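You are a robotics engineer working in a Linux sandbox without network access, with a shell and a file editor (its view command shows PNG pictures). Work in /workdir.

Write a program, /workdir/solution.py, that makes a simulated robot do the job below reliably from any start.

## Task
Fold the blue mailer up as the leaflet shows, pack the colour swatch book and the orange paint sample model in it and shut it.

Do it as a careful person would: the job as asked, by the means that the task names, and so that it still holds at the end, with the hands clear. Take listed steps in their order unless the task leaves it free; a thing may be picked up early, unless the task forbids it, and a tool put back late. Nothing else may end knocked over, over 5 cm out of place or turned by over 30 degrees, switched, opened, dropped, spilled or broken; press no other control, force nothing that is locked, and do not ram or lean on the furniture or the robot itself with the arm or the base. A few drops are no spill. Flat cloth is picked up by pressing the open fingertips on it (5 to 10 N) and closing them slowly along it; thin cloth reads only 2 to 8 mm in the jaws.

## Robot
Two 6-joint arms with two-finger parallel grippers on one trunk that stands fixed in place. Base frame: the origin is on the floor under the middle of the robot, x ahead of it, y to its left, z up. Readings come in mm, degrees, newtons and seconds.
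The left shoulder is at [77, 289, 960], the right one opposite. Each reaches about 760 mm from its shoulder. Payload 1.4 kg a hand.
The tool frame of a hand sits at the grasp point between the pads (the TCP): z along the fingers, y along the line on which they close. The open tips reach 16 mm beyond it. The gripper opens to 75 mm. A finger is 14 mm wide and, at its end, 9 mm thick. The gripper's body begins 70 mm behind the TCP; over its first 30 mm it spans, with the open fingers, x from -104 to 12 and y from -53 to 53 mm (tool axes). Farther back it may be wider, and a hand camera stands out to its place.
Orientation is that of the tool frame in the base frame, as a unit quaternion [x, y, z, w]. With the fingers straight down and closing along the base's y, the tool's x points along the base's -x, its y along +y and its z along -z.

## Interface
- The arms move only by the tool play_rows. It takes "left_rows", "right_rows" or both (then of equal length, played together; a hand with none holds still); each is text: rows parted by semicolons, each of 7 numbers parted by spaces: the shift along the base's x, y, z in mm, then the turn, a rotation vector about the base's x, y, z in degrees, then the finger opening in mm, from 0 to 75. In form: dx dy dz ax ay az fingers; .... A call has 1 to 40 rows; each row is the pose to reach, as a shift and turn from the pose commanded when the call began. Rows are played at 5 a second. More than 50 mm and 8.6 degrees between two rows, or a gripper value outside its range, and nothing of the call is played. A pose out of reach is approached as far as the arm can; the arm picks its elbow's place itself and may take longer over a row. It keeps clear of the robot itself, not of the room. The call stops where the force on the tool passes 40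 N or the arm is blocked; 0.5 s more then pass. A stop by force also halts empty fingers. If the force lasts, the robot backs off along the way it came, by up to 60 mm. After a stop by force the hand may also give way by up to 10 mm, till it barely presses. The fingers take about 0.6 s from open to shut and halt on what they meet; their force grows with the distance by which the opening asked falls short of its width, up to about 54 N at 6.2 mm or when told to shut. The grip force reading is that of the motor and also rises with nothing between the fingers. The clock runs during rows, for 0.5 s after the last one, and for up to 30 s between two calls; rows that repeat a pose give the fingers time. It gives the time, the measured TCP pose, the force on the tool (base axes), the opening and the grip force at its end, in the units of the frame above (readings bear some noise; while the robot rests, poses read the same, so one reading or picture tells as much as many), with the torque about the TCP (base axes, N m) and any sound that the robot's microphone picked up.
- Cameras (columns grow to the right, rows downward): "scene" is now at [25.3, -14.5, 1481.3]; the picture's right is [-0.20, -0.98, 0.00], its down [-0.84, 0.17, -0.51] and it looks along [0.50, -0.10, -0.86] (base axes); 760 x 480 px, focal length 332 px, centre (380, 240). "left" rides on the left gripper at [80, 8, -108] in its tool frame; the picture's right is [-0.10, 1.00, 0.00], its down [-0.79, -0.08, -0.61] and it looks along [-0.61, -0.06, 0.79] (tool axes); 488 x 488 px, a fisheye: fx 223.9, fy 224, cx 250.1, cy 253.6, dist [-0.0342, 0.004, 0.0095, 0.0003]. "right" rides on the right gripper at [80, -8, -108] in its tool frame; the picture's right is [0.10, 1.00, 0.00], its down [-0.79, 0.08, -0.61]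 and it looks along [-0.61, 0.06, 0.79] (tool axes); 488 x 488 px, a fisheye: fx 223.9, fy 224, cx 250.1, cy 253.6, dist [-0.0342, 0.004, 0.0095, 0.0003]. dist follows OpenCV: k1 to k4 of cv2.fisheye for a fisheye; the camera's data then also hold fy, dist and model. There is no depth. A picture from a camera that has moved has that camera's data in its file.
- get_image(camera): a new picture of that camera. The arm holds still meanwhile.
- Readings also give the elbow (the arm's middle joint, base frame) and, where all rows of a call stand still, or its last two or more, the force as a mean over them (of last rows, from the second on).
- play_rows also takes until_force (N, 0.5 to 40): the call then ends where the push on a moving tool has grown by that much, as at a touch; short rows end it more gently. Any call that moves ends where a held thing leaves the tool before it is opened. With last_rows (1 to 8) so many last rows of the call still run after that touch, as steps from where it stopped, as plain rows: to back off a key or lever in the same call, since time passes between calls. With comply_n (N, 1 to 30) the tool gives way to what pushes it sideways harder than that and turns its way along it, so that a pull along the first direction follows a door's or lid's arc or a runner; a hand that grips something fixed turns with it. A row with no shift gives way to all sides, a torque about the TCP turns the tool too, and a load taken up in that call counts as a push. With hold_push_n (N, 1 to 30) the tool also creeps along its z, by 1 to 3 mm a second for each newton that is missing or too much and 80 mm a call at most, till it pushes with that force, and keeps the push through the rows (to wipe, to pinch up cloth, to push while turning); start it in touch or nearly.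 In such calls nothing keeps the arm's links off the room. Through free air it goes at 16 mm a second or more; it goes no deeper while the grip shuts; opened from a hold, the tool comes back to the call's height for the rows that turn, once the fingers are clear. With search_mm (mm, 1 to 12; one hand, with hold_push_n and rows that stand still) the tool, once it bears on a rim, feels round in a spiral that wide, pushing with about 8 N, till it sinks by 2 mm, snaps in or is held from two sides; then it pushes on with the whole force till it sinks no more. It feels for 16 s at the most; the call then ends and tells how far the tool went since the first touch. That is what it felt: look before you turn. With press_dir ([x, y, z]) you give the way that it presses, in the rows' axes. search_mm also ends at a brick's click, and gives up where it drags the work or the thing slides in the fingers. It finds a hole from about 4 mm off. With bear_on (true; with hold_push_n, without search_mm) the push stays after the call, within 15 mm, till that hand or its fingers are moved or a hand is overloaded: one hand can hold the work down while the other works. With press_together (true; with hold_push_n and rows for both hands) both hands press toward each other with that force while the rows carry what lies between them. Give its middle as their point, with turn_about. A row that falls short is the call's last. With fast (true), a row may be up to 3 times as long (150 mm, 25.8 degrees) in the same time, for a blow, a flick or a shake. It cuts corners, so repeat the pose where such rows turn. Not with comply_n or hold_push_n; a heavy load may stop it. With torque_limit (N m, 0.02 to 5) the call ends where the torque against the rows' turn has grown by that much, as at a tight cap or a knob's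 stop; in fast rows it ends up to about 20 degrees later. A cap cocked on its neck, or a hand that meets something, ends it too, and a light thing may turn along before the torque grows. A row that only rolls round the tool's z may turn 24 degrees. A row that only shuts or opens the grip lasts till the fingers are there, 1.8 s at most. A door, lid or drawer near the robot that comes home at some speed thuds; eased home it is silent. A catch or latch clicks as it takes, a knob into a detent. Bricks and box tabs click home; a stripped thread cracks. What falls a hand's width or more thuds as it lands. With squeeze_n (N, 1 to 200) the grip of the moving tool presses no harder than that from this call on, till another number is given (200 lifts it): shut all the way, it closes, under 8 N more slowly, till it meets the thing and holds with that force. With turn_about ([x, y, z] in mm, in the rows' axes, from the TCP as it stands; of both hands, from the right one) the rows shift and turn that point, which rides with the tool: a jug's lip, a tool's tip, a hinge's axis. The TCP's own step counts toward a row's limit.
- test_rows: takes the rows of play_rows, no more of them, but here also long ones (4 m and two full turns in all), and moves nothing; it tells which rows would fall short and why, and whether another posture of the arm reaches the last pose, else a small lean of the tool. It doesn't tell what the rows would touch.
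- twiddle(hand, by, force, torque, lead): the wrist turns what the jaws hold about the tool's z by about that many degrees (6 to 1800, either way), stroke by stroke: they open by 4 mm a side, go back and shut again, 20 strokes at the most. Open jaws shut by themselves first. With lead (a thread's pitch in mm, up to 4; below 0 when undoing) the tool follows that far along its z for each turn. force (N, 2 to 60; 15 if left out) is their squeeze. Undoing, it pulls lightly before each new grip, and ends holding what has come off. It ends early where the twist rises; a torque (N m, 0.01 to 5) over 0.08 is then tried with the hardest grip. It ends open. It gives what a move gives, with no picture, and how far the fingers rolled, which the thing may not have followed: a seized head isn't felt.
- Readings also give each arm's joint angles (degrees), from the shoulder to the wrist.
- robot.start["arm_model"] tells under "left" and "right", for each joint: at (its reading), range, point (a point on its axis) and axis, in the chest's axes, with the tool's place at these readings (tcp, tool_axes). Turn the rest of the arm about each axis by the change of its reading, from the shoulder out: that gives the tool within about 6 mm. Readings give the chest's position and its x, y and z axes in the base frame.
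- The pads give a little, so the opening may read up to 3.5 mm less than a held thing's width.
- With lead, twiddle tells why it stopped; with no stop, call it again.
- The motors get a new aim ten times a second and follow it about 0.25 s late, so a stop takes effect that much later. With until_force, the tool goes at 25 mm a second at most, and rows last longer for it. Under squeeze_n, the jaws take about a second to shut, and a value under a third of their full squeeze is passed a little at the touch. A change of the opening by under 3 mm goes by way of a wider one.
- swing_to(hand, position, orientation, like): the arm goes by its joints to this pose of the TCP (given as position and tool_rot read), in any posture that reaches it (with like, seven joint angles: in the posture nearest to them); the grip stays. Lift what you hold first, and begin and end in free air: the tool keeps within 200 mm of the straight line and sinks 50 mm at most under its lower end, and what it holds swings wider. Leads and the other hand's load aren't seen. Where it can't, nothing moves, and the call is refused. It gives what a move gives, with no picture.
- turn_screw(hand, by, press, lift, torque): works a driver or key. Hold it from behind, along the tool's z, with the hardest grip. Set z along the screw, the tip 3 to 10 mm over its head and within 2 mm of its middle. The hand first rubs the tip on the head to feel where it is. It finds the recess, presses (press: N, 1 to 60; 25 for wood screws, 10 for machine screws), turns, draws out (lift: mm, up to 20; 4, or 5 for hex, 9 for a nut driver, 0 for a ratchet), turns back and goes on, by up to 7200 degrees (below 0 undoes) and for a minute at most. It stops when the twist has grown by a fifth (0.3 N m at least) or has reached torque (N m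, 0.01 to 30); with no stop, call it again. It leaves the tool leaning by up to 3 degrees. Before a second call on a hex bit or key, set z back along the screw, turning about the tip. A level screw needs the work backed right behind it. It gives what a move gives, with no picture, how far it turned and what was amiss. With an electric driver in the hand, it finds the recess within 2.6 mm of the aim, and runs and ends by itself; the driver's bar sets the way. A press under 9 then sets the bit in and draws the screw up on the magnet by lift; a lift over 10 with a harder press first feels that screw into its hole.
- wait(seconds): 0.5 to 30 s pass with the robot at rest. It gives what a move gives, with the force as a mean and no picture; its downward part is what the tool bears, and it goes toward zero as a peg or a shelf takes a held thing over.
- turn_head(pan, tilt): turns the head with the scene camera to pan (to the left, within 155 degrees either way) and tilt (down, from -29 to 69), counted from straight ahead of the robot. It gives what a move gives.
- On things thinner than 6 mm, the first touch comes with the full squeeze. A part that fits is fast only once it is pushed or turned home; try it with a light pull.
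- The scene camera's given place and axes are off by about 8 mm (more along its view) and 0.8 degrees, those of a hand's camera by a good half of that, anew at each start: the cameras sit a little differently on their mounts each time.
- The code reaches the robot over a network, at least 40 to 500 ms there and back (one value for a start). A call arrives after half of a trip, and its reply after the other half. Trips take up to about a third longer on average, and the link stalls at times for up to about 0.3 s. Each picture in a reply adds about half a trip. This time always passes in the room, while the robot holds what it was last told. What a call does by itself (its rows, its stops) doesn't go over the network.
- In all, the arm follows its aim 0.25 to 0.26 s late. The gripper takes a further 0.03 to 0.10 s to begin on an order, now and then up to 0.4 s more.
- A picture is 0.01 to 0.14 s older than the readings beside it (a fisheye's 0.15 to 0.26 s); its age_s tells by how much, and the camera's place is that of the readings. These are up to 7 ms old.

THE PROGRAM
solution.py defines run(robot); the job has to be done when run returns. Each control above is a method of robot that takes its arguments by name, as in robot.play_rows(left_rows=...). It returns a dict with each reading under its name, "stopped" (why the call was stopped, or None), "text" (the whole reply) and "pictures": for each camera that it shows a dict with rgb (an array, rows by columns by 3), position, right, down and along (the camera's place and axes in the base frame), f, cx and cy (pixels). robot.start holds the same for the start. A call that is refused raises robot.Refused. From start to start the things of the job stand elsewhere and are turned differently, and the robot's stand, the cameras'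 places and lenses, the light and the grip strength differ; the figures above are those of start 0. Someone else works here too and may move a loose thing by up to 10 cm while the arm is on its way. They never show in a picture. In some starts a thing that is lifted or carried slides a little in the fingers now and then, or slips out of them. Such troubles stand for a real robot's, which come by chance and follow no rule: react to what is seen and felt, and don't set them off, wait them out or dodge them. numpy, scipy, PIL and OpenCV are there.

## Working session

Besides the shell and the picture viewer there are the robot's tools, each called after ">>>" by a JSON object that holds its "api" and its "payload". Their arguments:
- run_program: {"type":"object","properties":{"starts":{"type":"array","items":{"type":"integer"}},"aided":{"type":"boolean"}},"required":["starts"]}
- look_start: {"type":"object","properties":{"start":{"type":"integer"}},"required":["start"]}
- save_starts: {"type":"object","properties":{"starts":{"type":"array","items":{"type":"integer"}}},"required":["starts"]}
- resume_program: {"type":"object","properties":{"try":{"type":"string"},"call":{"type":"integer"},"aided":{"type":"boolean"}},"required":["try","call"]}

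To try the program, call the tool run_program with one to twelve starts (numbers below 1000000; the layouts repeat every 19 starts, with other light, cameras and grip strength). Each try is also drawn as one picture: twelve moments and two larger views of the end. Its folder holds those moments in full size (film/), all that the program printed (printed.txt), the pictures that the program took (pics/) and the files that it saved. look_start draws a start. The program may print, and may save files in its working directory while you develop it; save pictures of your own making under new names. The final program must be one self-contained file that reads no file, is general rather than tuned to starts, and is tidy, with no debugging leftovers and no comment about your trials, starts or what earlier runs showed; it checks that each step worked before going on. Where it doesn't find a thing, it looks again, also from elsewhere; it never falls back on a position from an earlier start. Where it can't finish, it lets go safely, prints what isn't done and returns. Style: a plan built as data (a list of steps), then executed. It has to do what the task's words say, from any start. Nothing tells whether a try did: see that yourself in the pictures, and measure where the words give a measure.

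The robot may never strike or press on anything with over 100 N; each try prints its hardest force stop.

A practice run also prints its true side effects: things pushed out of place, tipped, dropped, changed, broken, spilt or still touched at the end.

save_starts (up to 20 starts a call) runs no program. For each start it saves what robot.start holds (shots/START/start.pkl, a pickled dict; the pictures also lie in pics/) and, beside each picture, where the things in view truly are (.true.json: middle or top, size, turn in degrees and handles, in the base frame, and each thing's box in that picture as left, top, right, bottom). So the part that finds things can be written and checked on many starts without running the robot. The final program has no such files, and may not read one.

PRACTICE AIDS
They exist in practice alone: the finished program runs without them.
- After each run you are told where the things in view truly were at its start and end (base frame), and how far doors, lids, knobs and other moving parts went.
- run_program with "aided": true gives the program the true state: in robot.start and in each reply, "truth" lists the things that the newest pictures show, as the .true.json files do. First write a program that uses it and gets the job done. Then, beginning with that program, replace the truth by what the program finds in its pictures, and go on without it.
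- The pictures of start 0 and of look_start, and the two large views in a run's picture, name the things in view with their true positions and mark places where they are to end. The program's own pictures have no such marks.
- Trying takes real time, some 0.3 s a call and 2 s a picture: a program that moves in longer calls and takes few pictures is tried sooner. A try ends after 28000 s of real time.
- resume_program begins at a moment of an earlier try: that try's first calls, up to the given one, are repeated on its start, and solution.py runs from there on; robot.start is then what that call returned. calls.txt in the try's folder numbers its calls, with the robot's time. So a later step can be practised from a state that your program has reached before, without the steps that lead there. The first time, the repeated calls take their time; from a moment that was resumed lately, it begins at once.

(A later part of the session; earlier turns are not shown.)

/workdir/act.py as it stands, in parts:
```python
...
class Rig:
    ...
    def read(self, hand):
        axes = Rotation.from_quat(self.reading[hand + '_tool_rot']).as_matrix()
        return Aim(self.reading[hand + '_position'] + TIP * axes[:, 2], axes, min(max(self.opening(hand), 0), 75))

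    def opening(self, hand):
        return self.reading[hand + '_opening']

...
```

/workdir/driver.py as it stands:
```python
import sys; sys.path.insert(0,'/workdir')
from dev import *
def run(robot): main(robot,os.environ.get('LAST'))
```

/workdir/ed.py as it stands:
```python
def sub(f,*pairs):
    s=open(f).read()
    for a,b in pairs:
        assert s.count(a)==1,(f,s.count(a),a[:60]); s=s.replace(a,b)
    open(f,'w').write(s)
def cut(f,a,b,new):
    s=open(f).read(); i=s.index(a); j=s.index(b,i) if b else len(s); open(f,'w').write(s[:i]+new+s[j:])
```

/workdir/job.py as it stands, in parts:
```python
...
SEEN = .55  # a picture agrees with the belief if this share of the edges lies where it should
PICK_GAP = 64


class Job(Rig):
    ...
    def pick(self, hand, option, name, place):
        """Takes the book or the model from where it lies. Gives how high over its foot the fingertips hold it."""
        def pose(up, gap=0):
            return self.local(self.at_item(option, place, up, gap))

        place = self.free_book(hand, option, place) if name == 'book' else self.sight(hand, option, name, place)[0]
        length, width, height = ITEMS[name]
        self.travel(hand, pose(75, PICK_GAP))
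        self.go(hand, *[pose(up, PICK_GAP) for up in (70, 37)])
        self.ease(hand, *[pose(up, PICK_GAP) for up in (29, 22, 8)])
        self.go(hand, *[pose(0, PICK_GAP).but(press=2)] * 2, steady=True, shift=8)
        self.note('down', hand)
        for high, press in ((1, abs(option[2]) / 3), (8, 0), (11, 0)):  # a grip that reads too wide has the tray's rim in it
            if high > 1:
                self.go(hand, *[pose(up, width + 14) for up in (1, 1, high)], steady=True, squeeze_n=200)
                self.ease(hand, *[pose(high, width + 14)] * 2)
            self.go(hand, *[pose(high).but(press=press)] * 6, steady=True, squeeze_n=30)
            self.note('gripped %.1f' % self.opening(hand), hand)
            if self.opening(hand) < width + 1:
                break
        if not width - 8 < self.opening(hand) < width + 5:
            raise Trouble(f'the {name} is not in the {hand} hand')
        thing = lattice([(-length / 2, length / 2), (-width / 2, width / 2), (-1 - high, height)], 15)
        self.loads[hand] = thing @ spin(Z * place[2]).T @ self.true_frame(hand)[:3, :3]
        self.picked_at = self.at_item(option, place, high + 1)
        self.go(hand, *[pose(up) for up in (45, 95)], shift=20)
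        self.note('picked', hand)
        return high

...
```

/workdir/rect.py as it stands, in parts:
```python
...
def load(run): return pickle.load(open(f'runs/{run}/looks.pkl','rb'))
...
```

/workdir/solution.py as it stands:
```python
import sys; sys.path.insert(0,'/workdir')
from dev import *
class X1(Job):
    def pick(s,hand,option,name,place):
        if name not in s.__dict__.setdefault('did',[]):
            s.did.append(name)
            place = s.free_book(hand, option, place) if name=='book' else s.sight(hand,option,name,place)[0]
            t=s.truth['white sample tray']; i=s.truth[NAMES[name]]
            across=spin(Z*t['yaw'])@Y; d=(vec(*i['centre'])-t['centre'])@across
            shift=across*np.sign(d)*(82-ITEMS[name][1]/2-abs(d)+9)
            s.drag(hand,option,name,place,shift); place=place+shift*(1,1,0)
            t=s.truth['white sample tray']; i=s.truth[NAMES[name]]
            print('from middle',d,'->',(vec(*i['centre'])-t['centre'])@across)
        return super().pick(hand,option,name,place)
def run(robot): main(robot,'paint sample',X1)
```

```bash
cd /workdir; ./lg 052 176 | grep  "from middle\|gripped\|down\|gap\|dragged\|SET" | cut -c1-130 | head -20; ls runs/052_start176/pics | tr '\n' ' ' | sed 's/[0-9]*_[a-z]*.json//g' | cut -c1-400; sed -n '/^class View/,/^class Belief/p' eye.py
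```

```text
344 gap 11 0.70 err[-1 2 y0] | 
349 dragged model [-16. 24. 0.] r[200 171 68] F[3 -4 -1] op0 err[-1 2 y0] | 
351 gap 35 0.62 err[-1 2 y0] | 
356 dragged book [ 21. -31. 0.] r[295 240 69] F[0 7 1] op0 err[-1 2 y0] | 
from middle 36.05498524606619 -> 62.12251249086756
358 gap 60 0.62 err[-1 2 y0] | 
364 down r[283 230 1] F[1 -2 1] op64 err[-1 2 y0] | 
365 gripped 38.3 r[283 232 3] F[0 1 0] op38 err[-1 2 y0] | 
369 gripped 35.3 r[283 230 13] F[0 2 0] op35 err[-1 2 y0] | 
376 SET r[-1 -3 14] F[2 0 0] op35 err[-1 2 y0] | F=88 B=90 lfe=89 lbe=90 lo=90 lt=80 li=99 rfe=89 rbe=89 ro=90 rt=87 ri=92 col[-1 
392 dragged model [-21. 32. 0.] r[179 151 70] F[0 -1 -1] op0 | 
from middle -31.83178312208235 -> -57.629465697799425
400 down r[188 158 3] F[-1 1 4] op64 | 
401 gripped 42.9 r[188 159 3] F[-1 1 0] op43 | 
441 down r[269 19 4] F[-1 0 2] op64 err[0 2 y0] | 
442 gripped 42.7 r[269 17 4] F[0 -1 1] op43 err[0 2 y0] | 
490 down r[262 185 3] F[1 -2 3] op64 err[-1 2 y0] | 
491 gripped 42.9 r[263 185 3] F[0 -1 0] op43 err[-1 2 y0] | 
499 SET r[-8 5 56] F[1 -3 12] op43 err[-70 104 y18] | F=89 B=89 lfe=89 lbe=90 lo=90 lt=80 li=99 rfe=89 rbe=89 ro=90 rt=89 ri=90 co
 379_scene.png  386_scene.png  388_right.png  395_right.png  402_right.png  417_right.png  424_scene.png  426_scene.png  429_scene.png  430_scene.png  432_right.png  439_right.png  449_right.png  450_scene.png  451_scene.png  462_scene.png  463_scene.png  465_scene.png  467_scene.png  469_scene.png  471_right.png  474_left.png  477_scene.png  478_scene.png  480_right.png  490_right.png  491_scene.
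class View:
    """A picture with its lens. A camera is a frame with x to the right, y down and z along the view."""

    def __init__(self, name, picture):
        self.name = name
        self.given = frame(np.c_[picture['right'], picture['down'], picture['along']], picture['position'])
        self.focal, self.centre = vec(picture['f'], picture.get('fy', picture['f'])), vec(picture['cx'], picture['cy'])
        self.dist = picture.get('dist')
        rgb = picture['rgb'].astype(np.float32)
        light = rgb.sum(2)
        table = (light > np.percentile(light, 70)) & (abs(rgb[..., 2] - rgb[..., 0]) < .1 * light)
        self.rgb = rgb / np.median(rgb[table] if table.sum() > 1000 else rgb[light > np.percentile(light, 70)], 0)
        self.light, self.blue = self.rgb.mean(2), self.rgb[..., 2] - self.rgb[..., 0]
        self.card, self.hidden = self.blue > .3 * (self.light + .05), np.zeros(light.shape, np.float32)

    def project(self, camera, points):
        local = out_of(camera, points)
        if self.dist is None:
            return self.centre + self.focal * local[..., :2] / np.maximum(local[..., 2:], 1)
        radius = np.hypot(local[..., 0], local[..., 1]) + 1e-9
        angle = np.minimum(np.arctan2(radius, local[..., 2]), 1.6)
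        return self.centre + self.focal * local[..., :2] * (angle * self.stretch(angle) / radius)[..., None]

    def stretch(self, angle):
        return np.polyval([*self.dist[::-1], 1], angle ** 2)

    def holds(self, pixels, border=4):
        return ((pixels > border) & (pixels < vec(*self.light.shape[::-1]) - 1 - border)).all(-1)

    def hide(self, camera, parts):
        """Marks what these parts of the robot may cover."""
        for part in parts:
            ahead = part[out_of(camera, part)[:, 2] > 10]
            if len(ahead):
                cv2.fillConvexPoly(self.hidden, cv2.convexHull(self.project(camera, ahead).astype(np.int32)), 1)
        if self.dist is not None:  # the black corners of a fisheye's picture
            self.hidden[np.hypot(*(np.indices(self.light.shape) - self.centre[::-1, None, None])) > 236] = 1
        self.hidden = cv2.dilate(self.hidden, np.ones((9, 9))) * ~self.card
        self.mailer = self.evidence('mailer')

    def evidence(self, thing):
        """For each pixel 1 if it has the thing's colour, -1 if not, and 0 if the thing may lie behind it."""
        red, green, blue = np.moveaxis(self.rgb, 2, 0)
        orange = (red - blue > .55 * red + .06) & (green < .7 * red)
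        dark = (self.light < .45) & ~self.card & ~orange
        own, unsure = {'mailer': (self.card, dark | orange), 'model': (orange, self.hidden),
                       'book': (dark & (self.hidden == 0) & (red - blue < .3 * self.light + .05), orange)}[thing]
        if thing != 'mailer':  # print and glints
            own = cv2.morphologyEx(np.uint8(own), cv2.MORPH_CLOSE, np.ones((7, 7)))
        return np.where(own, 1, (self.hidden - 1) * (1 - unsure)).astype(np.float32)

    def match(self, camera, thing, solids, place, reach, turns, pitch):
        """Slides and turns a shape, made of convex solids, about a place.

        Gives the place at which the shape and its surroundings agree best with the picture, and how well (1 at best).
        """
        def shadow(points):
            return (eye + (points - eye) * (level - eye[2]) / np.minimum(points[:, 2:] - eye[2], -20))[:, :2]

        eye, level, found = camera[:3, 3], np.median(np.concatenate(solids)[:, 2]), []
        shapes = [[(shadow(into(place_frame(place + turn * Z, 0), solid)) - place[:2]) / pitch for solid in solids]
                  for turn in turns]
        half, reach = int(max(abs(part).max() for shape in shapes for part in shape)) + 6, int(reach / pitch)
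        offsets = pitch * np.arange(-half - reach, half + reach + 1)
        cells = np.stack(np.broadcast_arrays(*np.meshgrid(place[0] + offsets, place[1] + offsets), level), -1)
        plan = sample(self.evidence(thing), self.project(camera, cells))
        for turn, shape in zip(turns, shapes):
            inner = np.zeros((2 * half + 1,) * 2, np.float32)
            for part in shape:
                cv2.fillConvexPoly(inner, cv2.convexHull(np.int32(16 * (part + half) + .5)), 1, shift=4)
            template = 2 * inner - cv2.dilate(inner, np.ones((9, 9)))
            scores = cv2.matchTemplate(plan, template, cv2.TM_CCORR) / abs(template).sum()
            found.append((scores.max(), *(pitch * (vec(*cv2.minMaxLoc(scores)[3]) - reach)), turn))
        score, *move = max(found)
        return place + move, score


def sample(image, pixels):
    return ndimage.map_coordinates(image, [pixels[..., 1], pixels[..., 0]], order=1)


def nudged(camera, change):
    return camera @ frame(spin(change[3:]), change[:3])


def peak_offset(before, peak, after):
    return np.clip(.5 * (before - after) / np.minimum(before - 2 * peak + after, -1e-6), -.5, .5)


def find_mount(view, nominal, gap):
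    """Where a hand's camera truly sits on its gripper, from the outline of the fingers in its picture."""
    points, directions = [], []
    for side in (1, -1):
        corners = vec((-44.9, 0, -56), (-6.6, 0, 0), (6.9, 0, 0), (6.9, 2.52, 0), (6.9, 7.28, -27.2), (6.9, 20.2, -58.3))
        corners = (corners + gap / 2 * Y) * (1, side, 1)
        for a, b, count in zip(corners, corners[1:], (14, 3, 1, 10, 12)):
            points += [a + (b - a) * share for share in (np.arange(count) + .7) / (count + .4)]
            directions += [side * unit(b - a)] * count
    points, directions, change = np.array(points), np.array(directions), np.zeros(6)
    for reach in (16, 10, 5, 3, 2):
        pixels = view.project(nudged(nominal, change), points)
        along = view.project(nudged(nominal, change), points + .3 * directions) - pixels
        normal = unit(np.c_[along[:, 1], -along[:, 0]])
        offsets = np.arange(-reach - 2, reach + 2.01, .5)
        light = sample(view.light, pixels[:, None] + offsets[:, None] * normal[:, None]) + .04
        dark = np.median(sample(view.light, pixels - 3 * normal)) + .04
        rise = light[:, 6:-2] + light[:, 5:-3] - light[:, 3:-5] - light[:, 2:-6]
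        rise *= (light[:, :-8] < 1.7 * dark) & (light[:, 8:] > 1.35 * light[:, :-8])
        rows, best = np.arange(len(points)), rise[:, 1:-1].argmax(1) + 1
        found = rise[rows, best] > .4 * dark
        shift = offsets[4:-4][best] + .5 * peak_offset(*(rise[rows, best + k] for k in (-1, 0, 1)))
        edge = pixels + normal * shift[:, None]

        def misfit(x):
            return np.r_[2 * ((view.project(nudged(nominal, x), points) - edge) * normal).sum(1)[found],
                         x[:3] / 4, x[3:] / .46]

        change = least_squares(misfit, change, loss='soft_l1', f_scale=max(1, reach / 4)).x
    return change, (abs(misfit(change)[:-6]) < 1.5).sum() / len(points)


# ---------------------------------------------------------------- the mailer's edges in a picture

def rim_table():
    """Points along the outlines: panel, place, outward normal and the panel across a crease (or -1)."""
    rows = []
    for index, panel in enumerate(PANELS.values()):
        a, b = panel.outline, np.roll(panel.outline, -1, 0)
        sense = np.sign(np.sum(a[:, 0] * b[:, 1] - a[:, 1] * b[:, 0]))
        for start, edge in zip(a, b - a):
            length = np.linalg.norm(edge)
            normal = sense * vec(edge[1], -edge[0]) / length
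            for run in np.linspace(3, length - 3, int(length / 4)) if length > 8 else ():
                point = start + edge * run / length
                across = [k for k, other in enumerate(PANELS.values())
                          if k != index and inside((point + normal)[None], other.outline)[0]]
                rows.append([index, *point, *normal, (across + [-1])[0]])
    return np.array(rows)


def carried_by(name):
    return [] if name == 'base' else carried_by(PANELS[name].parent) + [name]


RIM = rim_table()
MOVES_WITH = np.array([[crease in carried_by(name) for crease in CREASES] for name in PANELS])


def ray_hits(origin, rays, frames):
    """The distance along each ray to each panel."""
    hits = []
    for matrix, panel in zip(frames, PANELS.values()):
        start, local = out_of(matrix, origin), rays @ matrix[:3, :3]
        run = -start[2] / np.where(abs(local[:, 2]) < 1e-9, 1e-9, local[:, 2])
        hits.append(np.where((run > 0) & inside(start[:2] + local[:, :2] * run[:, None], panel.outline), run, np.inf))
    return np.array(hits)


class Edges(NamedTuple):
    panel: np.ndarray
    point: np.ndarray
    outward: np.ndarray
    along: np.ndarray
    plain: np.ndarray  # whether something other than blue card lies beyond the edge


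def visible_edges(camera, frames):
    panel, across, eye = RIM[:, 0].astype(int), RIM[:, 5].astype(int), camera[:3, 3]
    matrix = frames[panel]
    normal, outward = matrix[:, :3, 2], np.einsum('nij,nj->ni', matrix[:, :3, :2], RIM[:, 3:5])
    point = np.einsum('nij,nj->ni', matrix[:, :3, :2], RIM[:, 1:3]) + matrix[:, :3, 3]
    sight = unit(eye - point)
    facing = (sight * normal).sum(1)
    point = point + CARD / 2 * normal * np.sign(facing)[:, None]
    bent = (frames[across][:, :3, 2] * normal).sum(1) < .9
    shown = np.flatnonzero((abs(facing) > .12) & ((across < 0) | bent) & (sight @ camera[:3, 2] < -.3))

    def behind(targets):
        hits = ray_hits(eye, unit(targets - eye), frames)
        hits[panel[shown], np.arange(len(shown))] = np.inf
        return hits.min(0) - np.linalg.norm(point[shown] - eye, axis=1)

    shown = shown[behind(point[shown] - 2 * outward[shown]) > -3]
    depth = behind(point[shown] + 3 * outward[shown] / np.maximum(abs(facing[shown]), .4)[:, None])
    cut = (across[shown] < 0) & ((sight * outward).sum(1)[shown] > .25)
    keep = depth > np.where(across[shown] < 0, 8, -6)
    plain, shown = (np.isinf(depth) | cut)[keep], shown[keep]
    return Edges(panel[shown], point[shown], outward[shown], np.cross(normal, outward)[shown], plain)


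def trace_edges(view, camera, edges, reach):
    """Looks across each edge: its normal in the picture, how far off it is, whether it's found or at least in view."""
    pixels = view.project(camera, edges.point)
    along = unit(view.project(camera, edges.point + .5 * edges.along) - pixels)
    normal = np.c_[along[:, 1], -along[:, 0]]
    normal *= np.sign((normal * (view.project(camera, edges.point + .5 * edges.outward) - pixels)).sum(1))[:, None]
    offsets = np.arange(-reach - 3, reach + 3.01, .5)
    grid = pixels[:, None, None] + offsets[:, None, None] * normal[:, None, None] + \
        vec(-2, 0, 2)[:, None] * along[:, None, None]
    blue, light = sample(view.blue, grid).mean(2), sample(view.light, grid).mean(2)
    card = blue > .3 * (light + .05)
    dark = (blue < .2 * (light + .05)) & ((light < .33) | (sample(view.hidden, grid[:, :, 1]) > .5))
    fall = (blue[:, 4:-8] + blue[:, 5:-7] - blue[:, 7:-5] - blue[:, 8:-4]) / 2
    fall /= np.maximum(blue[:, 2:-10], blue[:, 10:-2]).clip(0) + .04
    fall = np.where(edges.plain[:, None], fall * ~dark[:, 12:], 2.5 * abs(fall) * (card[:, 12:] & card[:, 8:-4]))
    fall *= card[:, :-12] & card[:, 2:-10]
    offsets, rows, last = offsets[6:-6], np.arange(len(pixels)), fall.shape[1] - 2
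    best = np.clip((np.minimum(fall, .6) + .1 * fall - .15 * abs(offsets) / reach).argmax(1), 1, last)
    for _ in range(3):
        best = np.clip(best - 1 + np.argmax([fall[rows, best + k] for k in (-1, 0, 1)], 0), 1, last)
    before, peak, after = (fall[rows, best + k] for k in (-1, 0, 1))
    middle = dark.shape[1] // 2
    in_view = view.holds(pixels) & ~dark[:, middle - 6:middle + 7].any(1)
    found = (peak > .22) & (peak >= before) & (peak >= after)
    return normal, offsets[best] + .5 * peak_offset(before, peak, after), found, in_view


# ---------------------------------------------------------------- what is believed

class Belief:
```

```bash
cd /workdir; export OMP_NUM_THREADS=1 OPENBLAS_NUM_THREADS=1; python3 - <<'E'
import pickle,glob,re
v=[]
for d in sorted(glob.glob('runs/04[1-9]_*')+glob.glob('runs/050_*')):
    try: L=pickle.load(open(d+'/log.pkl','rb')); txt=open(d+'/log.txt').read()
    except Exception: continue
    if 'resumed' in txt: continue
    for n,h in re.findall(r'^(\d+) picked ([lr])',txt,re.M):
        v.append(L[int(n)-2][2][{'l':'left','r':'right'}[h]+'_opening'])
print(sorted(v))
E
```

```text
Traceback (most recent call last):
  File "<stdin>", line 8, in <module>
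IndexError: list index out of range
```

```bash
cd /workdir; export OMP_NUM_THREADS=1 OPENBLAS_NUM_THREADS=1; python3 - <<'E'
import pickle,glob,re,collections
v=[]
for d in sorted(glob.glob('runs/04[1-9]_*')+glob.glob('runs/050_*')+glob.glob('runs/03[89]_*')):
    try: L=pickle.load(open(d+'/log.pkl','rb')); txt=open(d+'/log.txt').read()
    except Exception: continue
    for c,k,r in L:
        if k.get('squeeze_n')==30: v.append(r['left_opening' if 'left_rows' in k else 'right_opening'])
print(sorted(collections.Counter(v).items()))
E
```

```text
[(0.0, 2), (0.1, 1), (0.2, 1), (4.2, 1), (14.1, 1), (15.7, 1), (15.8, 1), (16.0, 1), (24.5, 1), (24.6, 1), (25.1, 1), (34.8, 2), (34.9, 9), (35.0, 10), (35.1, 25), (35.2, 8), (35.3, 12), (35.4, 5), (35.5, 2), (35.6, 1), (35.8, 1), (36.0, 2), (36.2, 1), (36.3, 1), (36.5, 1), (36.6, 2), (37.7, 2), (37.8, 1), (37.9, 1), (38.1, 1), (38.2, 1), (38.3, 6), (38.7, 5), (38.8, 2), (38.9, 2), (39.0, 3), (39.1, 3), (39.2, 1), (39.3, 2), (39.4, 5), (39.6, 1), (39.7, 4), (39.8, 3), (39.9, 6), (40.0, 4), (40.1, 4), (40.2, 5), (40.3, 4), (40.4, 2), (40.6, 1), (40.7, 2), (40.8, 2), (41.0, 2), (41.4, 1), (41.5, 1), (42.4, 1)]
```

```bash
cd /workdir; export OMP_NUM_THREADS=1 OPENBLAS_NUM_THREADS=1; python3 - <<'E'
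from ed import *
sub('job.py',
('PICK_GAP = 64\n',"PICK_GAP = 64\nWIDEST = {'book': 37.2, 'model': 41.6}  # a grip that reads more has the tray's rim in it too\n"),
("(11, 0)):  # a grip that reads too wide has the tray's rim in it","(11, 0)):"),
("if self.opening(hand) < width + 1:","if self.opening(hand) < WIDEST[name]:"),
("if not width - 8 < self.opening(hand) < width + 5:","if not width - 10 < self.opening(hand) < WIDEST[name] + 1:"))
E
```

```text
(no output)
```

>>> {"api": "resume_program", "payload": {"try": "050_start176", "call": 329, "aided": true}}

```text
start 176: the program ran to its end; ended at 720 s after 87 calls; force stops 0; side effects: none; picture: runs/053_start176/film.png
truly, at the start (base frame, mm): blue mailer middle [428.0, 197.0, 741.0], turned -106.0 degrees; colour swatch book middle [508.0, -290.0, 752.0], turned -148.0 degrees; blue mailer inside top [432.0, 196.0, 743.0], turned -106.0 degrees; orange paint sample model middle [466.0, -227.0, 753.0], turned -143.0 degrees; blue mailer left front ear middle [380.0, 322.0, 741.0], turned to -0.0 degrees (shut 90.0, open 0.0); blue mailer left inner wall middle [480.0, 375.0, 741.0], turned to -0.0 degrees (shut 90.0, open 0.0); blue mailer left wall top middle [470.0, 344.0, 741.0], turned to -0.0 degrees (shut 90.0, open 0.0); white sample tray middle [488.0, -260.0, 745.0], turned -146.0 degrees; blue mailer left outer wall middle [461.0, 311.0, 741.0], turned to -0.0 degrees (shut 90.0, open 0.0); blue mailer front wall middle [350.0, 219.0, 741.0], turned to 0.0 degrees (shut 90.0, open 0.0); blue mailer left back ear middle [535.0, 278.0, 741.0], turned to 0.0 degrees (shut 90.0, open 0.0); blue mailer right front ear middle [321.0, 116.0, 741.0], turned to -0.0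 degrees (shut 90.0, open 0.0)
truly, at the end (base frame, mm): blue mailer middle [330.0, 4.0, 741.0], turned -97.0 degrees; colour swatch book middle [329.0, 2.0, 751.0], turned -96.0 degrees; blue mailer inside top [334.0, 4.0, 743.0], turned -97.0 degrees; orange paint sample model middle [328.0, 1.0, 768.0], turned -97.0 degrees; blue mailer right lid wing middle [370.0, -100.0, 853.0], turned to 0.7 degrees (shut 90.0, open 0.0); white sample tray middle [487.0, -260.0, 745.0], turned -147.0 degrees; blue mailer left lid wing middle [394.0, 97.0, 852.0], turned to 0.2 degrees (shut 90.0, open 0.0); blue mailer left wall top middle [341.0, 89.0, 803.0], turned to 79.8 degrees (shut 90.0, open 0.0); blue mailer right wall top middle [320.0, -80.0, 803.0], turned to 87.1 degrees (shut 90.0, open 0.0); blue mailer left outer wall middle [341.0, 92.0, 772.0], turned to 89.6 degrees (shut 90.0, open 0.0); blue mailer right outer wall middle [320.0, -84.0, 772.0], turned to 89.5 degrees (shut 90.0, open 0.0); blue mailer left inner wall middle [340.0, 85.0, 774.0], turned to 99.4 degrees (shut 90.0, open 0.0); blue mailer right front ear middle [291.0, -77.0, 771.0], turned to 89.4 degrees (shut 90.0, open 0.0); blue mailer right inner wall middle [321.0, -76.0, 773.0], turned to 92.2 degrees (shut 90.0, open 0.0); blue mailer left back ear middle [369.0, 85.0, 771.0], turned to 89.5 degrees (shut 90.0, open 0.0); blue mailer tuck flap middle [382.0, -2.0, 929.0], turned to -0.6 degrees (shut 90.0, open 0.0)
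truly, parts that move: blue mailer left front ear turns from 90 (shut) to 0 (open) degrees: -0 at the start, -0 to 89.4 on the way, 89.4 at the end; blue mailer left inner wall turns from 90 (shut) to 0 (open) degrees: -0 at the start, -0 to 99.4 on the way, 99.4 at the end; blue mailer left wall top turns from 90 (shut) to 0 (open) degrees: -0 at the start, -0 to 79.8 on the way, 79.8 at the end; blue mailer left outer wall turns from 90 (shut) to 0 (open) degrees: -0 at the start, -0 to 89.6 on the way, 89.6 at the end; blue mailer front wall turns from 90 (shut) to 0 (open) degrees: 0 at the start, 0 to 88.2 on the way, 88.1 at the end; blue mailer left back ear turns from 90 (shut) to 0 (open) degrees: 0 at the start, 0 to 89.5 on the way, 89.5 at the end; blue mailer right front ear turns from 90 (shut) to 0 (open) degrees: -0 at the start, -0 to 89.4 on the way, 89.4 at the end; blue mailer right wall top turns from 90 (shut) to 0 (open) degrees: 87.1 at the start, 87.1 to 87.1 on the way, 87.1 at the end
resumed /workdir/runs/051_start176/marks2.pkl swatch book 330 off 1.1
```

```bash
cd /workdir; ./lg 053 176 | grep  "from middle\|gripped\|TROUB\|gap\|dragged\|END\|^..:..$" | cut -c1-190 | head -20
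```

```text
344 gap 10 0.70 err[-1 2 y0] | 
349 dragged model [-17. 25. 0.] r[201 167 69] F[0 -1 -1] op0 err[-1 2 y0] | 
351 gap 36 0.61 err[-1 2 y0] | 
356 dragged book [ 21. -31. 0.] r[296 237 66] F[1 -3 -1] op0 err[-1 2 y0] | 
from middle 36.05498524606619 -> 62.9515500634226
358 gap 63 0.61 err[-1 2 y0] | 
365 gripped 38.3 r[283 232 4] F[0 0 0] op38 err[-1 2 y0] | 
369 gripped 35.1 r[284 231 15] F[0 -3 0] op35 err[-1 2 y0] | 
392 dragged model [-19. 30. 0.] r[183 148 69] F[1 -2 0] op0 | 
from middle -34.50582869530972 -> -58.06551597648315
401 gripped 38.5 r[191 159 8] F[-1 2 3] op38 | 
416 END | F=88 B=90 lfe=89 lbe=90 lo=90 lt=80 li=99 rfe=89 rbe=89 ro=90 rt=87 ri=92 col[2 -1 10 y1 t0] ora[3 -2 27 y0 t0]
05:52
```

```bash
cd /workdir; cp driver.py solution.py
```

```text
(no output)
```

>>> {"api": "run_program", "payload": {"starts": [220,199,228,232,234,236,241,242,244,245,243,233], "aided": true}}

```text
start 220: the program ran to its end; ended at 1490 s after 676 calls; force stops 0; side effects: none; picture: runs/054_start220/film.png
truly, at the start (base frame, mm): blue mailer middle [512.0, 85.0, 741.0], turned 43.0 degrees; colour swatch book middle [416.0, -222.0, 752.0], turned 142.0 degrees; blue mailer inside top [509.0, 88.0, 743.0], turned 43.0 degrees; orange paint sample model middle [460.0, -160.0, 753.0], turned 147.0 degrees; blue mailer left lid wing middle [329.0, 138.0, 741.0], turned to 0.0 degrees (shut 90.0, open 0.0); blue mailer left back ear middle [378.0, 72.0, 741.0], turned to 0.0 degrees (shut 90.0, open 0.0); blue mailer lid middle [402.0, 205.0, 741.0], turned to -0.0 degrees (shut 90.0, open 0.0); blue mailer tuck flap middle [350.0, 261.0, 741.0], turned to -0.0 degrees (shut 90.0, open 0.0); blue mailer back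 wall middle [456.0, 146.0, 741.0], turned to -0.0 degrees (shut 90.0, open 0.0); blue mailer left outer wall middle [424.0, 5.0, 741.0], turned to -0.0 degrees (shut 90.0, open 0.0); blue mailer left wall top middle [399.0, -18.0, 741.0], turned to -0.0 degrees (shut 90.0, open 0.0); blue mailer left inner wall middle [375.0, -40.0, 741.0], turned to -0.0 degrees (shut 90.0, open 0.0); blue mailer right lid wing middle [475.0, 272.0, 741.0], turned to 0.0 degrees (shut 90.0, open 0.0); blue mailer right back ear middle [536.0, 217.0, 741.0], turned to 0.0 degrees (shut 90.0, open 0.0); blue mailer left front ear middle [487.0, -47.0, 741.0], turned to -0.0 degrees (shut 90.0, open 0.0); blue mailer front wall middle [567.0, 25.0, 741.0], turned to 0.0 degrees (shut 90.0, open 0.0)
truly, at the end (base frame, mm): blue mailer inside top [457.0, 142.0, 743.0], turned -43.0 degrees; blue mailer left wall top middle [391.0, 197.0, 802.0], turned to 91.4 degrees (shut 90.0, open 0.0); blue mailer left outer wall middle [389.0, 199.0, 772.0], turned to 89.5 degrees (shut 90.0, open 0.0); blue mailer left inner wall middle [394.0, 194.0, 773.0], turned to 87.9 degrees (shut 90.0, open 0.0); blue mailer left lid wing middle [399.0, 192.0, 778.0], turned to 91.0 degrees (shut 90.0, open 0.0); blue mailer left front ear middle [370.0, 174.0, 772.0], turned to 89.4 degrees (shut 90.0, open 0.0); white sample tray middle [438.0, -191.0, 745.0], turned 144.0 degrees; blue mailer lid middle [454.0, 139.0, 800.0], turned to 91.4 degrees (shut 90.0, open 0.0); blue mailer back wall middle [489.0, 176.0, 772.0], turned to 91.3 degrees (shut 90.0, open 0.0); blue mailer tuck flap middle [421.0, 103.0, 771.0], turned to 88.1 degrees (shut 90.0, open 0.0); blue mailer front wall middle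 [417.0, 99.0, 772.0], turned to 85.0 degrees (shut 90.0, open 0.0); blue mailer right wall top middle [516.0, 81.0, 803.0], turned to 80.2 degrees (shut 90.0, open 0.0); blue mailer right lid wing middle [512.0, 87.0, 778.0], turned to 89.2 degrees (shut 90.0, open 0.0); blue mailer right inner wall middle [514.0, 84.0, 774.0], turned to 99.0 degrees (shut 90.0, open 0.0); blue mailer right outer wall middle [519.0, 79.0, 772.0], turned to 89.6 degrees (shut 90.0, open 0.0); blue mailer right front ear middle [495.0, 58.0, 772.0], turned to 89.4 degrees (shut 90.0, open 0.0)
truly, parts that move: blue mailer left lid wing turns from 90 (shut) to 0 (open) degrees: 0 at the start, 0 to 155.3 on the way, 91 at the end; blue mailer left back ear turns from 90 (shut) to 0 (open) degrees: 0 at the start, -1.2 to 150.2 on the way, 89.4 at the end; blue mailer lid turns from 90 (shut) to 0 (open) degrees: -0 at the start, -0.9 to 91.4 on the way, 91.4 at the end; blue mailer tuck flap turns from 90 (shut) to 0 (open) degrees: -0 at the start, -2.1 to 117.6 on the way, 88.1 at the end; blue mailer back wall turns from 90 (shut) to 0 (open) degrees: -0 at the start, -0.2 to 140.6 on the way, 91.3 at the end; blue mailer left outer wall turns from 90 (shut) to 0 (open) degrees: -0 at the start, -0.2 to 90.5 on the way, 89.5 at the end; blue mailer left wall top turns from 90 (shut) to 0 (open) degrees: -0 at the start, -0.1 to 98.1 on the way, 91.4 at the end; blue mailer left inner wall turns from 90 (shut) to 0 (open) degrees: -0 at the start, -0 to 111.3 on the way, 87.9 at the end

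start 199: the program ran to its end; ended at 1005 s after 531 calls; force stops 0; side effects: none; picture: runs/054_start199/film.png
truly, at the start (base frame, mm): blue mailer middle [462.0, 254.0, 741.0], turned -53.0 degrees; colour swatch book middle [508.0, -80.0, 752.0], turned 168.0 degrees; blue mailer inside top [465.0, 257.0, 743.0], turned -53.0 degrees; orange paint sample model middle [521.0, -5.0, 753.0], turned 173.0 degrees; blue mailer left front ear middle [333.0, 292.0, 741.0], turned to -0.0 degrees (shut 90.0, open 0.0); blue mailer front wall middle [397.0, 205.0, 741.0], turned to 0.0 degrees (shut 90.0, open 0.0); blue mailer left outer wall middle [390.0, 349.0, 741.0], turned to -0.0 degrees (shut 90.0, open 0.0); blue mailer left wall top middle [370.0, 376.0, 741.0], turned to -0.0 degrees (shut 90.0, open 0.0); blue mailer left inner wall middle [350.0, 403.0, 741.0], turned to -0.0 degrees (shut 90.0, open 0.0); blue mailer right front ear middle [462.0, 120.0, 741.0], turned to -0.0 degrees (shut 90.0, open 0.0); blue mailer left back ear middle [461.0, 389.0, 741.0], turned to 0.0 degrees (shut 90.0, open 0.0); blue mailer back wall middle [527.0, 304.0, 741.0], turned to -0.0 degrees (shut 90.0, open 0.0); blue mailer right outer wall middle [534.0, 159.0, 741.0], turned to -0.0 degrees (shut 90.0, open 0.0); blue mailer right wall top middle [554.0, 132.0, 741.0], turned to -0.0 degrees (shut 90.0, open 0.0); blue mailer right back ear middle [591.0, 217.0, 741.0], turned to 0.0 degrees (shut 90.0, open 0.0); blue mailer left lid wing middle [532.0, 431.0, 741.0], turned to 0.0 degrees (shut 90.0, open 0.0)
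truly, at the end (base frame, mm): blue mailer left wall top middle [356.0, 262.0, 803.0], turned to 83.2 degrees (shut 90.0, open 0.0); blue mailer left outer wall middle [353.0, 263.0, 772.0], turned to 89.6 degrees (shut 90.0, open 0.0); blue mailer left lid wing middle [364.0, 260.0, 778.0], turned to 89.2 degrees (shut 90.0, open 0.0); blue mailer left inner wall middle [359.0, 260.0, 774.0], turned to 96.1 degrees (shut 90.0, open 0.0); blue mailer left front ear middle [343.0, 233.0, 772.0], turned to 89.4 degrees (shut 90.0, open 0.0); blue mailer lid middle [434.0, 227.0, 800.0], turned to 91.4 degrees (shut 90.0, open 0.0); blue mailer back wall middle [455.0, 273.0, 772.0], turned to 91.3 degrees (shut 90.0, open 0.0); blue mailer tuck flap middle [414.0, 182.0, 771.0], turned to 88.1 degrees (shut 90.0, open 0.0); blue mailer front wall middle [412.0, 178.0, 772.0], turned to 85.8 degrees (shut 90.0, open 0.0); blue mailer right wall top middle [511.0, 192.0, 803.0], turned to 82.4 degrees (shut 90.0, open 0.0); blue mailer right inner wall middle [508.0, 193.0, 774.0], turned to 96.9 degrees (shut 90.0, open 0.0); blue mailer right outer wall middle [514.0, 190.0, 772.0], turned to 89.6 degrees (shut 90.0, open 0.0)
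truly, parts that move: blue mailer left front ear turns from 90 (shut) to 0 (open) degrees: -0 at the start, -24.5 to 147.3 on the way, 89.4 at the end; blue mailer front wall turns from 90 (shut) to 0 (open) degrees: 0 at the start, 0 to 147 on the way, 85.8 at the end; blue mailer left outer wall turns from 90 (shut) to 0 (open) degrees: -0 at the start, -0 to 90.4 on the way, 89.6 at the end; blue mailer left wall top turns from 90 (shut) to 0 (open) degrees: -0 at the start, -0 to 98 on the way, 83.2 at the end; blue mailer left inner wall turns from 90 (shut) to 0 (open) degrees: -0 at the start, -0 to 98 on the way, 96.1 at the end; blue mailer right front ear turns from 90 (shut) to 0 (open) degrees: -0 at the start, -24.5 to 147.9 on the way, 89.4 at the end; blue mailer left back ear turns from 90 (shut) to 0 (open) degrees: 0 at the start, -1.1 to 148.6 on the way, 89.5 at the end; blue mailer back wall turns from 90 (shut) to 0 (open) degrees: -0 at the start, -0 to 139.6 on the way, 91.3 at the end

start 228: the program ran to its end; ended at 976 s after 506 calls; force stops 0; side effects: none; picture: runs/054_start228/film.png
truly, at the start (base frame, mm): blue mailer middle [473.0, 72.0, 741.0], turned -33.0 degrees; colour swatch book middle [445.0, -289.0, 752.0], turned 86.0 degrees; blue mailer inside top [475.0, 75.0, 743.0], turned -33.0 degrees; orange paint sample model middle [521.0, -292.0, 753.0], turned 91.0 degrees; blue mailer left inner wall middle [317.0, 173.0, 741.0], turned to -0.0 degrees (shut 90.0, open 0.0); blue mailer left lid wing middle [478.0, 262.0, 741.0], turned to 0.0 degrees (shut 90.0, open 0.0); blue mailer left back ear middle [427.0, 198.0, 741.0], turned to 0.0 degrees (shut 90.0, open 0.0); blue mailer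 left wall top middle [345.0, 155.0, 741.0], turned to -0.0 degrees (shut 90.0, open 0.0); blue mailer left outer wall middle [373.0, 137.0, 741.0], turned to -0.0 degrees (shut 90.0, open 0.0); white sample tray middle [481.0, -291.0, 745.0], turned 88.0 degrees; blue mailer lid middle [561.0, 208.0, 741.0], turned to -0.0 degrees (shut 90.0, open 0.0); blue mailer tuck flap middle [603.0, 273.0, 741.0], turned to -0.0 degrees (shut 90.0, open 0.0); blue mailer left front ear middle [339.0, 63.0, 741.0], turned to -0.0 degrees (shut 90.0, open 0.0); blue mailer back wall middle [518.0, 141.0, 741.0], turned to -0.0 degrees (shut 90.0, open 0.0)
truly, at the end (base frame, mm): blue mailer middle [455.0, 47.0, 741.0], turned -134.0 degrees; orange paint sample model middle [452.0, 47.0, 768.0], turned 44.0 degrees; white sample tray middle [479.0, -291.0, 745.0], turned 88.0 degrees; blue mailer front wall middle [416.0, 85.0, 772.0], turned to 85.5 degrees (shut 90.0, open 0.0); blue mailer tuck flap middle [420.0, 81.0, 771.0], turned to 87.8 degrees (shut 90.0, open 0.0); blue mailer left wall top middle [514.0, 109.0, 803.0], turned to 88.7 degrees (shut 90.0, open 0.0); blue mailer left outer wall middle [516.0, 111.0, 772.0], turned to 89.5 degrees (shut 90.0, open 0.0); blue mailer left lid wing middle [509.0, 102.0, 778.0], turned to 89.3 degrees (shut 90.0, open 0.0); blue mailer left inner wall middle [511.0, 106.0, 773.0], turned to 90.6 degrees (shut 90.0, open 0.0); blue mailer lid middle [455.0, 47.0, 800.0], turned to 91.6 degrees (shut 90.0, open 0.0); blue mailer right wall top middle [396.0, -14.0, 803.0], turned to 82.7 degrees (shut 90.0, open 0.0); blue mailer right outer wall middle [394.0, -16.0, 772.0], turned to 89.6 degrees (shut 90.0, open 0.0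); blue mailer right inner wall middle [399.0, -11.0, 774.0], turned to 96.5 degrees (shut 90.0, open 0.0); blue mailer right lid wing middle [403.0, -9.0, 778.0], turned to 89.9 degrees (shut 90.0, open 0.0)
truly, parts that move: blue mailer left inner wall turns from 90 (shut) to 0 (open) degrees: -0 at the start, -0 to 98.3 on the way, 90.6 at the end; blue mailer left lid wing turns from 90 (shut) to 0 (open) degrees: 0 at the start, -1.2 to 151.3 on the way, 89.3 at the end; blue mailer left back ear turns from 90 (shut) to 0 (open) degrees: 0 at the start, -1.1 to 144.2 on the way, 89.4 at the end; blue mailer left wall top turns from 90 (shut) to 0 (open) degrees: -0 at the start, -0 to 98.6 on the way, 88.7 at the end; blue mailer left outer wall turns from 90 (shut) to 0 (open) degrees: -0 at the start, -0 to 90.5 on the way, 89.5 at the end; blue mailer lid turns from 90 (shut) to 0 (open) degrees: -0 at the start, -0.8 to 91.7 on the way, 91.6 at the end; blue mailer tuck flap turns from 90 (shut) to 0 (open) degrees: -0 at the start, -4 to 117.4 on the way, 87.8 at the end; blue mailer left front ear turns from 90 (shut) to 0 (open) degrees: -0 at the start, -22.3 to 144.3 on the way, 89.4 at the end

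start 232: the program ran to its end; ended at 1062 s after 520 calls; force stops 0; side effects: none; picture: runs/054_start232/film.png
truly, at the start (base frame, mm): blue mailer middle [452.0, 178.0, 741.0], turned -66.0 degrees; colour swatch book middle [567.0, -295.0, 752.0], turned -179.0 degrees; blue mailer inside top [456.0, 180.0, 743.0], turned -66.0 degrees; orange paint sample model middle [562.0, -219.0, 753.0], turned -174.0 degrees; blue mailer left inner wall middle [376.0, 348.0, 741.0], turned to -0.0 degrees (shut 90.0, open 0.0); blue mailer left wall top middle [390.0, 318.0, 741.0], turned to -0.0 degrees (shut 90.0, open 0.0); blue mailer left outer wall middle [404.0, 287.0, 741.0], turned to -0.0 degrees (shut 90.0, open 0.0); blue mailer left back ear middle [482.0, 309.0, 741.0], turned to 0.0 degrees (shut 90.0, open 0.0); blue mailer left front ear middle [335.0, 243.0, 741.0], turned to -0.0 degrees (shut 90.0, open 0.0); blue mailer left lid wing middle [560.0, 335.0, 741.0], turned to 0.0 degrees (shut 90.0, open 0.0); blue mailer back wall middle [527.0, 211.0, 741.0], turned to -0.0 degrees (shut 90.0, open 0.0); white sample tray middle [565.0, -259.0, 745.0], turned -177.0 degrees; blue mailer front wall middle [377.0, 145.0, 741.0], turned to 0.0 degrees (shut 90.0, open 0.0); blue mailer lid middle [600.0, 244.0, 741.0], turned to -0.0 degrees (shut 90.0, open 0.0)
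truly, at the end (base frame, mm): blue mailer middle [435.0, 106.0, 741.0], turned -37.0 degrees; blue mailer inside top [437.0, 110.0, 743.0], turned -37.0 degrees; blue mailer left wall top middle [367.0, 158.0, 803.0], turned to 87.3 degrees (shut 90.0, open 0.0); blue mailer left outer wall middle [364.0, 160.0, 772.0], turned to 89.5 degrees (shut 90.0, open 0.0); blue mailer left lid wing middle [374.0, 154.0, 778.0], turned to 89.0 degrees (shut 90.0, open 0.0); blue mailer left inner wall middle [370.0, 156.0, 773.0], turned to 92.0 degrees (shut 90.0, open 0.0); blue mailer left front ear middle [348.0, 134.0, 772.0], turned to 89.4 degrees (shut 90.0, open 0.0); blue mailer back wall middle [466.0, 147.0, 772.0], turned to 91.3 degrees (shut 90.0, open 0.0); blue mailer lid middle [435.0, 107.0, 800.0], turned to 91.4 degrees (shut 90.0, open 0.0); white sample tray middle [565.0, -253.0, 745.0], turned -177.0 degrees; blue mailer tuck flap middle [405.0, 68.0, 771.0], turned to 88.1 degrees (shut 90.0, open 0.0); blue mailer front wall middle [402.0, 64.0, 772.0], turned to 86.0 degrees (shut 90.0, open 0.0); blue mailer right wall top middle [502.0, 55.0, 803.0], turned to 82.9 degrees (shut 90.0, open 0.0); blue mailer right lid wing middle [497.0, 60.0, 778.0], turned to 89.4 degrees (shut 90.0, open 0.0)
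truly, parts that move: blue mailer left inner wall turns from 90 (shut) to 0 (open) degrees: -0 at the start, -0 to 110.2 on the way, 92 at the end; blue mailer left wall top turns from 90 (shut) to 0 (open) degrees: -0 at the start, -0 to 98.5 on the way, 87.3 at the end; blue mailer left outer wall turns from 90 (shut) to 0 (open) degrees: -0 at the start, -0.1 to 90.4 on the way, 89.5 at the end; blue mailer left back ear turns from 90 (shut) to 0 (open) degrees: 0 at the start, -1.1 to 143.7 on the way, 89.4 at the end; blue mailer left front ear turns from 90 (shut) to 0 (open) degrees: -0 at the start, -25.6 to 145.7 on the way, 89.4 at the end; blue mailer left lid wing turns from 90 (shut) to 0 (open) degrees: 0 at the start, -0.3 to 148.1 on the way, 89 at the end; blue mailer back wall turns from 90 (shut) to 0 (open) degrees: -0 at the start, -0.2 to 140.5 on the way, 91.3 at the end; blue mailer front wall turns from 90 (shut) to 0 (open) degrees: 0 at the start, 0 to 147.4 on the way, 86 at the end

start 234: the program ran to its end; ended at 1110 s after 527 calls; force stops 0; side effects: none; picture: runs/054_start234/film.png
truly, at the start (base frame, mm): blue mailer middle [481.0, 114.0, 741.0], turned -77.0 degrees; colour swatch book middle [475.0, -227.0, 752.0], turned -91.0 degrees; blue mailer inside top [485.0, 115.0, 743.0], turned -77.0 degrees; orange paint sample model middle [399.0, -228.0, 753.0], turned -86.0 degrees; blue mailer left inner wall middle [438.0, 295.0, 741.0], turned to -0.0 degrees (shut 90.0, open 0.0); blue mailer left wall top middle [446.0, 263.0, 741.0], turned to -0.0 degrees (shut 90.0, open 0.0); blue mailer left front ear middle [378.0, 200.0, 741.0], turned to -0.0 degrees (shut 90.0, open 0.0);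 blue mailer left outer wall middle [454.0, 230.0, 741.0], turned to -0.0 degrees (shut 90.0, open 0.0); white sample tray middle [439.0, -228.0, 745.0], turned -89.0 degrees; blue mailer left back ear middle [535.0, 237.0, 741.0], turned to 0.0 degrees (shut 90.0, open 0.0)
truly, at the end (base frame, mm): blue mailer middle [462.0, 57.0, 741.0], turned -35.0 degrees; blue mailer inside top [465.0, 60.0, 743.0], turned -35.0 degrees; white sample tray middle [435.0, -228.0, 745.0], turned -89.0 degrees; blue mailer left wall top middle [392.0, 105.0, 803.0], turned to 84.2 degrees (shut 90.0, open 0.0); blue mailer left outer wall middle [390.0, 107.0, 772.0], turned to 89.6 degrees (shut 90.0, open 0.0); blue mailer left inner wall middle [396.0, 103.0, 774.0], turned to 95.1 degrees (shut 90.0, open 0.0); blue mailer left lid wing middle [400.0, 102.0, 778.0], turned to 89.0 degrees (shut 90.0, open 0.0); blue mailer left front ear middle [374.0, 79.0, 773.0], turned to 89.4 degrees (shut 90.0, open 0.0); blue mailer back wall middle [491.0, 98.0, 772.0], turned to 91.3 degrees (shut 90.0, open 0.0); blue mailer lid middle [462.0, 57.0, 800.0], turned to 91.4 degrees (shut 90.0, open 0.0); blue mailer tuck flap middle [434.0, 16.0, 771.0], turned to 88.0 degrees (shut 90.0, open 0.0); blue mailer front wall middle [431.0, 12.0, 772.0], turned to 84.0 degrees (shut 90.0, open 0.0)
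truly, parts that move: blue mailer left inner wall turns from 90 (shut) to 0 (open) degrees: -0 at the start, -0 to 110.3 on the way, 95.1 at the end; blue mailer left wall top turns from 90 (shut) to 0 (open) degrees: -0 at the start, -0 to 98.2 on the way, 84.2 at the end; blue mailer left front ear turns from 90 (shut) to 0 (open) degrees: -0 at the start, -21.3 to 145 on the way, 89.4 at the end; blue mailer left outer wall turns from 90 (shut) to 0 (open) degrees: -0 at the start, -0 to 90.4 on the way, 89.6 at the end; blue mailer left back ear turns from 90 (shut) to 0 (open) degrees: 0 at the start, -1.2 to 143.9 on the way, 89.4 at the end; blue mailer front wall turns from 90 (shut) to 0 (open) degrees: 0 at the start, 0 to 145.9 on the way, 84 at the end; blue mailer left lid wing turns from 90 (shut) to 0 (open) degrees: 0 at the start, 0 to 149.3 on the way, 89 at the end; blue mailer back wall turns from 90 (shut) to 0 (open) degrees: -0 at the start, -0.1 to 139.6 on the way, 91.3 at the end

start 236: the program ran to its end; ended at 1105 s after 520 calls; force stops 0; side effects: none; picture: runs/054_start236/film.png
truly, at the start (base frame, mm): blue mailer middle [421.0, 258.0, 741.0], turned -178.0 degrees; colour swatch book middle [315.0, -107.0, 752.0], turned 8.0 degrees; blue mailer inside top [421.0, 254.0, 743.0], turned -178.0 degrees; orange paint sample model middle [328.0, -182.0, 753.0], turned 13.0 degrees; white sample tray middle [321.0, -143.0, 745.0], turned 10.0 degrees; blue mailer right lid wing middle [327.0, 93.0, 741.0], turned to 0.0 degrees (shut 90.0, open 0.0); blue mailer tuck flap middle [428.0, 19.0, 741.0], turned to -0.0 degrees (shut 90.0, open 0.0); blue mailer lid middle [426.0, 96.0, 741.0], turned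 to -0.0 degrees (shut 90.0, open 0.0); blue mailer right back ear middle [316.0, 174.0, 741.0], turned to 0.0 degrees (shut 90.0, open 0.0); blue mailer right front ear middle [311.0, 336.0, 741.0], turned to -0.0 degrees (shut 90.0, open 0.0); blue mailer back wall middle [423.0, 176.0, 741.0], turned to -0.0 degrees (shut 90.0, open 0.0); blue mailer front wall middle [418.0, 340.0, 741.0], turned to 0.0 degrees (shut 90.0, open 0.0); blue mailer left lid wing middle [525.0, 99.0, 741.0], turned to 0.0 degrees (shut 90.0, open 0.0); blue mailer right wall top middle [268.0, 254.0, 741.0], turned to -0.0 degrees (shut 90.0, open 0.0); blue mailer right inner wall middle [235.0, 252.0, 741.0], turned to -0.0 degrees (shut 90.0, open 0.0); blue mailer right outer wall middle [302.0, 255.0, 741.0], turned to -0.0 degrees (shut 90.0, open 0.0)
truly, at the end (base frame, mm): blue mailer middle [432.0, 67.0, 741.0], turned -137.0 degrees; orange paint sample model middle [425.0, 70.0, 768.0], turned 42.0 degrees; white sample tray middle [320.0, -154.0, 745.0], turned 10.0 degrees; blue mailer front wall middle [396.0, 106.0, 772.0], turned to 85.8 degrees (shut 90.0, open 0.0); blue mailer tuck flap middle [399.0, 102.0, 771.0], turned to 88.0 degrees (shut 90.0, open 0.0); blue mailer left wall top middle [494.0, 125.0, 803.0], turned to 88.5 degrees (shut 90.0, open 0.0); blue mailer left lid wing middle [490.0, 119.0, 778.0], turned to 89.0 degrees (shut 90.0, open 0.0); blue mailer left outer wall middle [497.0, 128.0, 772.0], turned to 89.5 degrees (shut 90.0, open 0.0); blue mailer left inner wall middle [492.0, 123.0, 773.0], turned to 90.9 degrees (shut 90.0, open 0.0); blue mailer lid middle [433.0, 67.0, 800.0], turned to 91.5 degrees (shut 90.0, open 0.0); blue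 mailer right wall top middle [371.0, 8.0, 802.0], turned to 91.5 degrees (shut 90.0, open 0.0); blue mailer right lid wing middle [377.0, 13.0, 778.0], turned to 89.0 degrees (shut 90.0, open 0.0); blue mailer right inner wall middle [373.0, 11.0, 773.0], turned to 87.9 degrees (shut 90.0, open 0.0); blue mailer right outer wall middle [368.0, 6.0, 772.0], turned to 89.5 degrees (shut 90.0, open 0.0); blue mailer back wall middle [467.0, 30.0, 772.0], turned to 91.2 degrees (shut 90.0, open 0.0)
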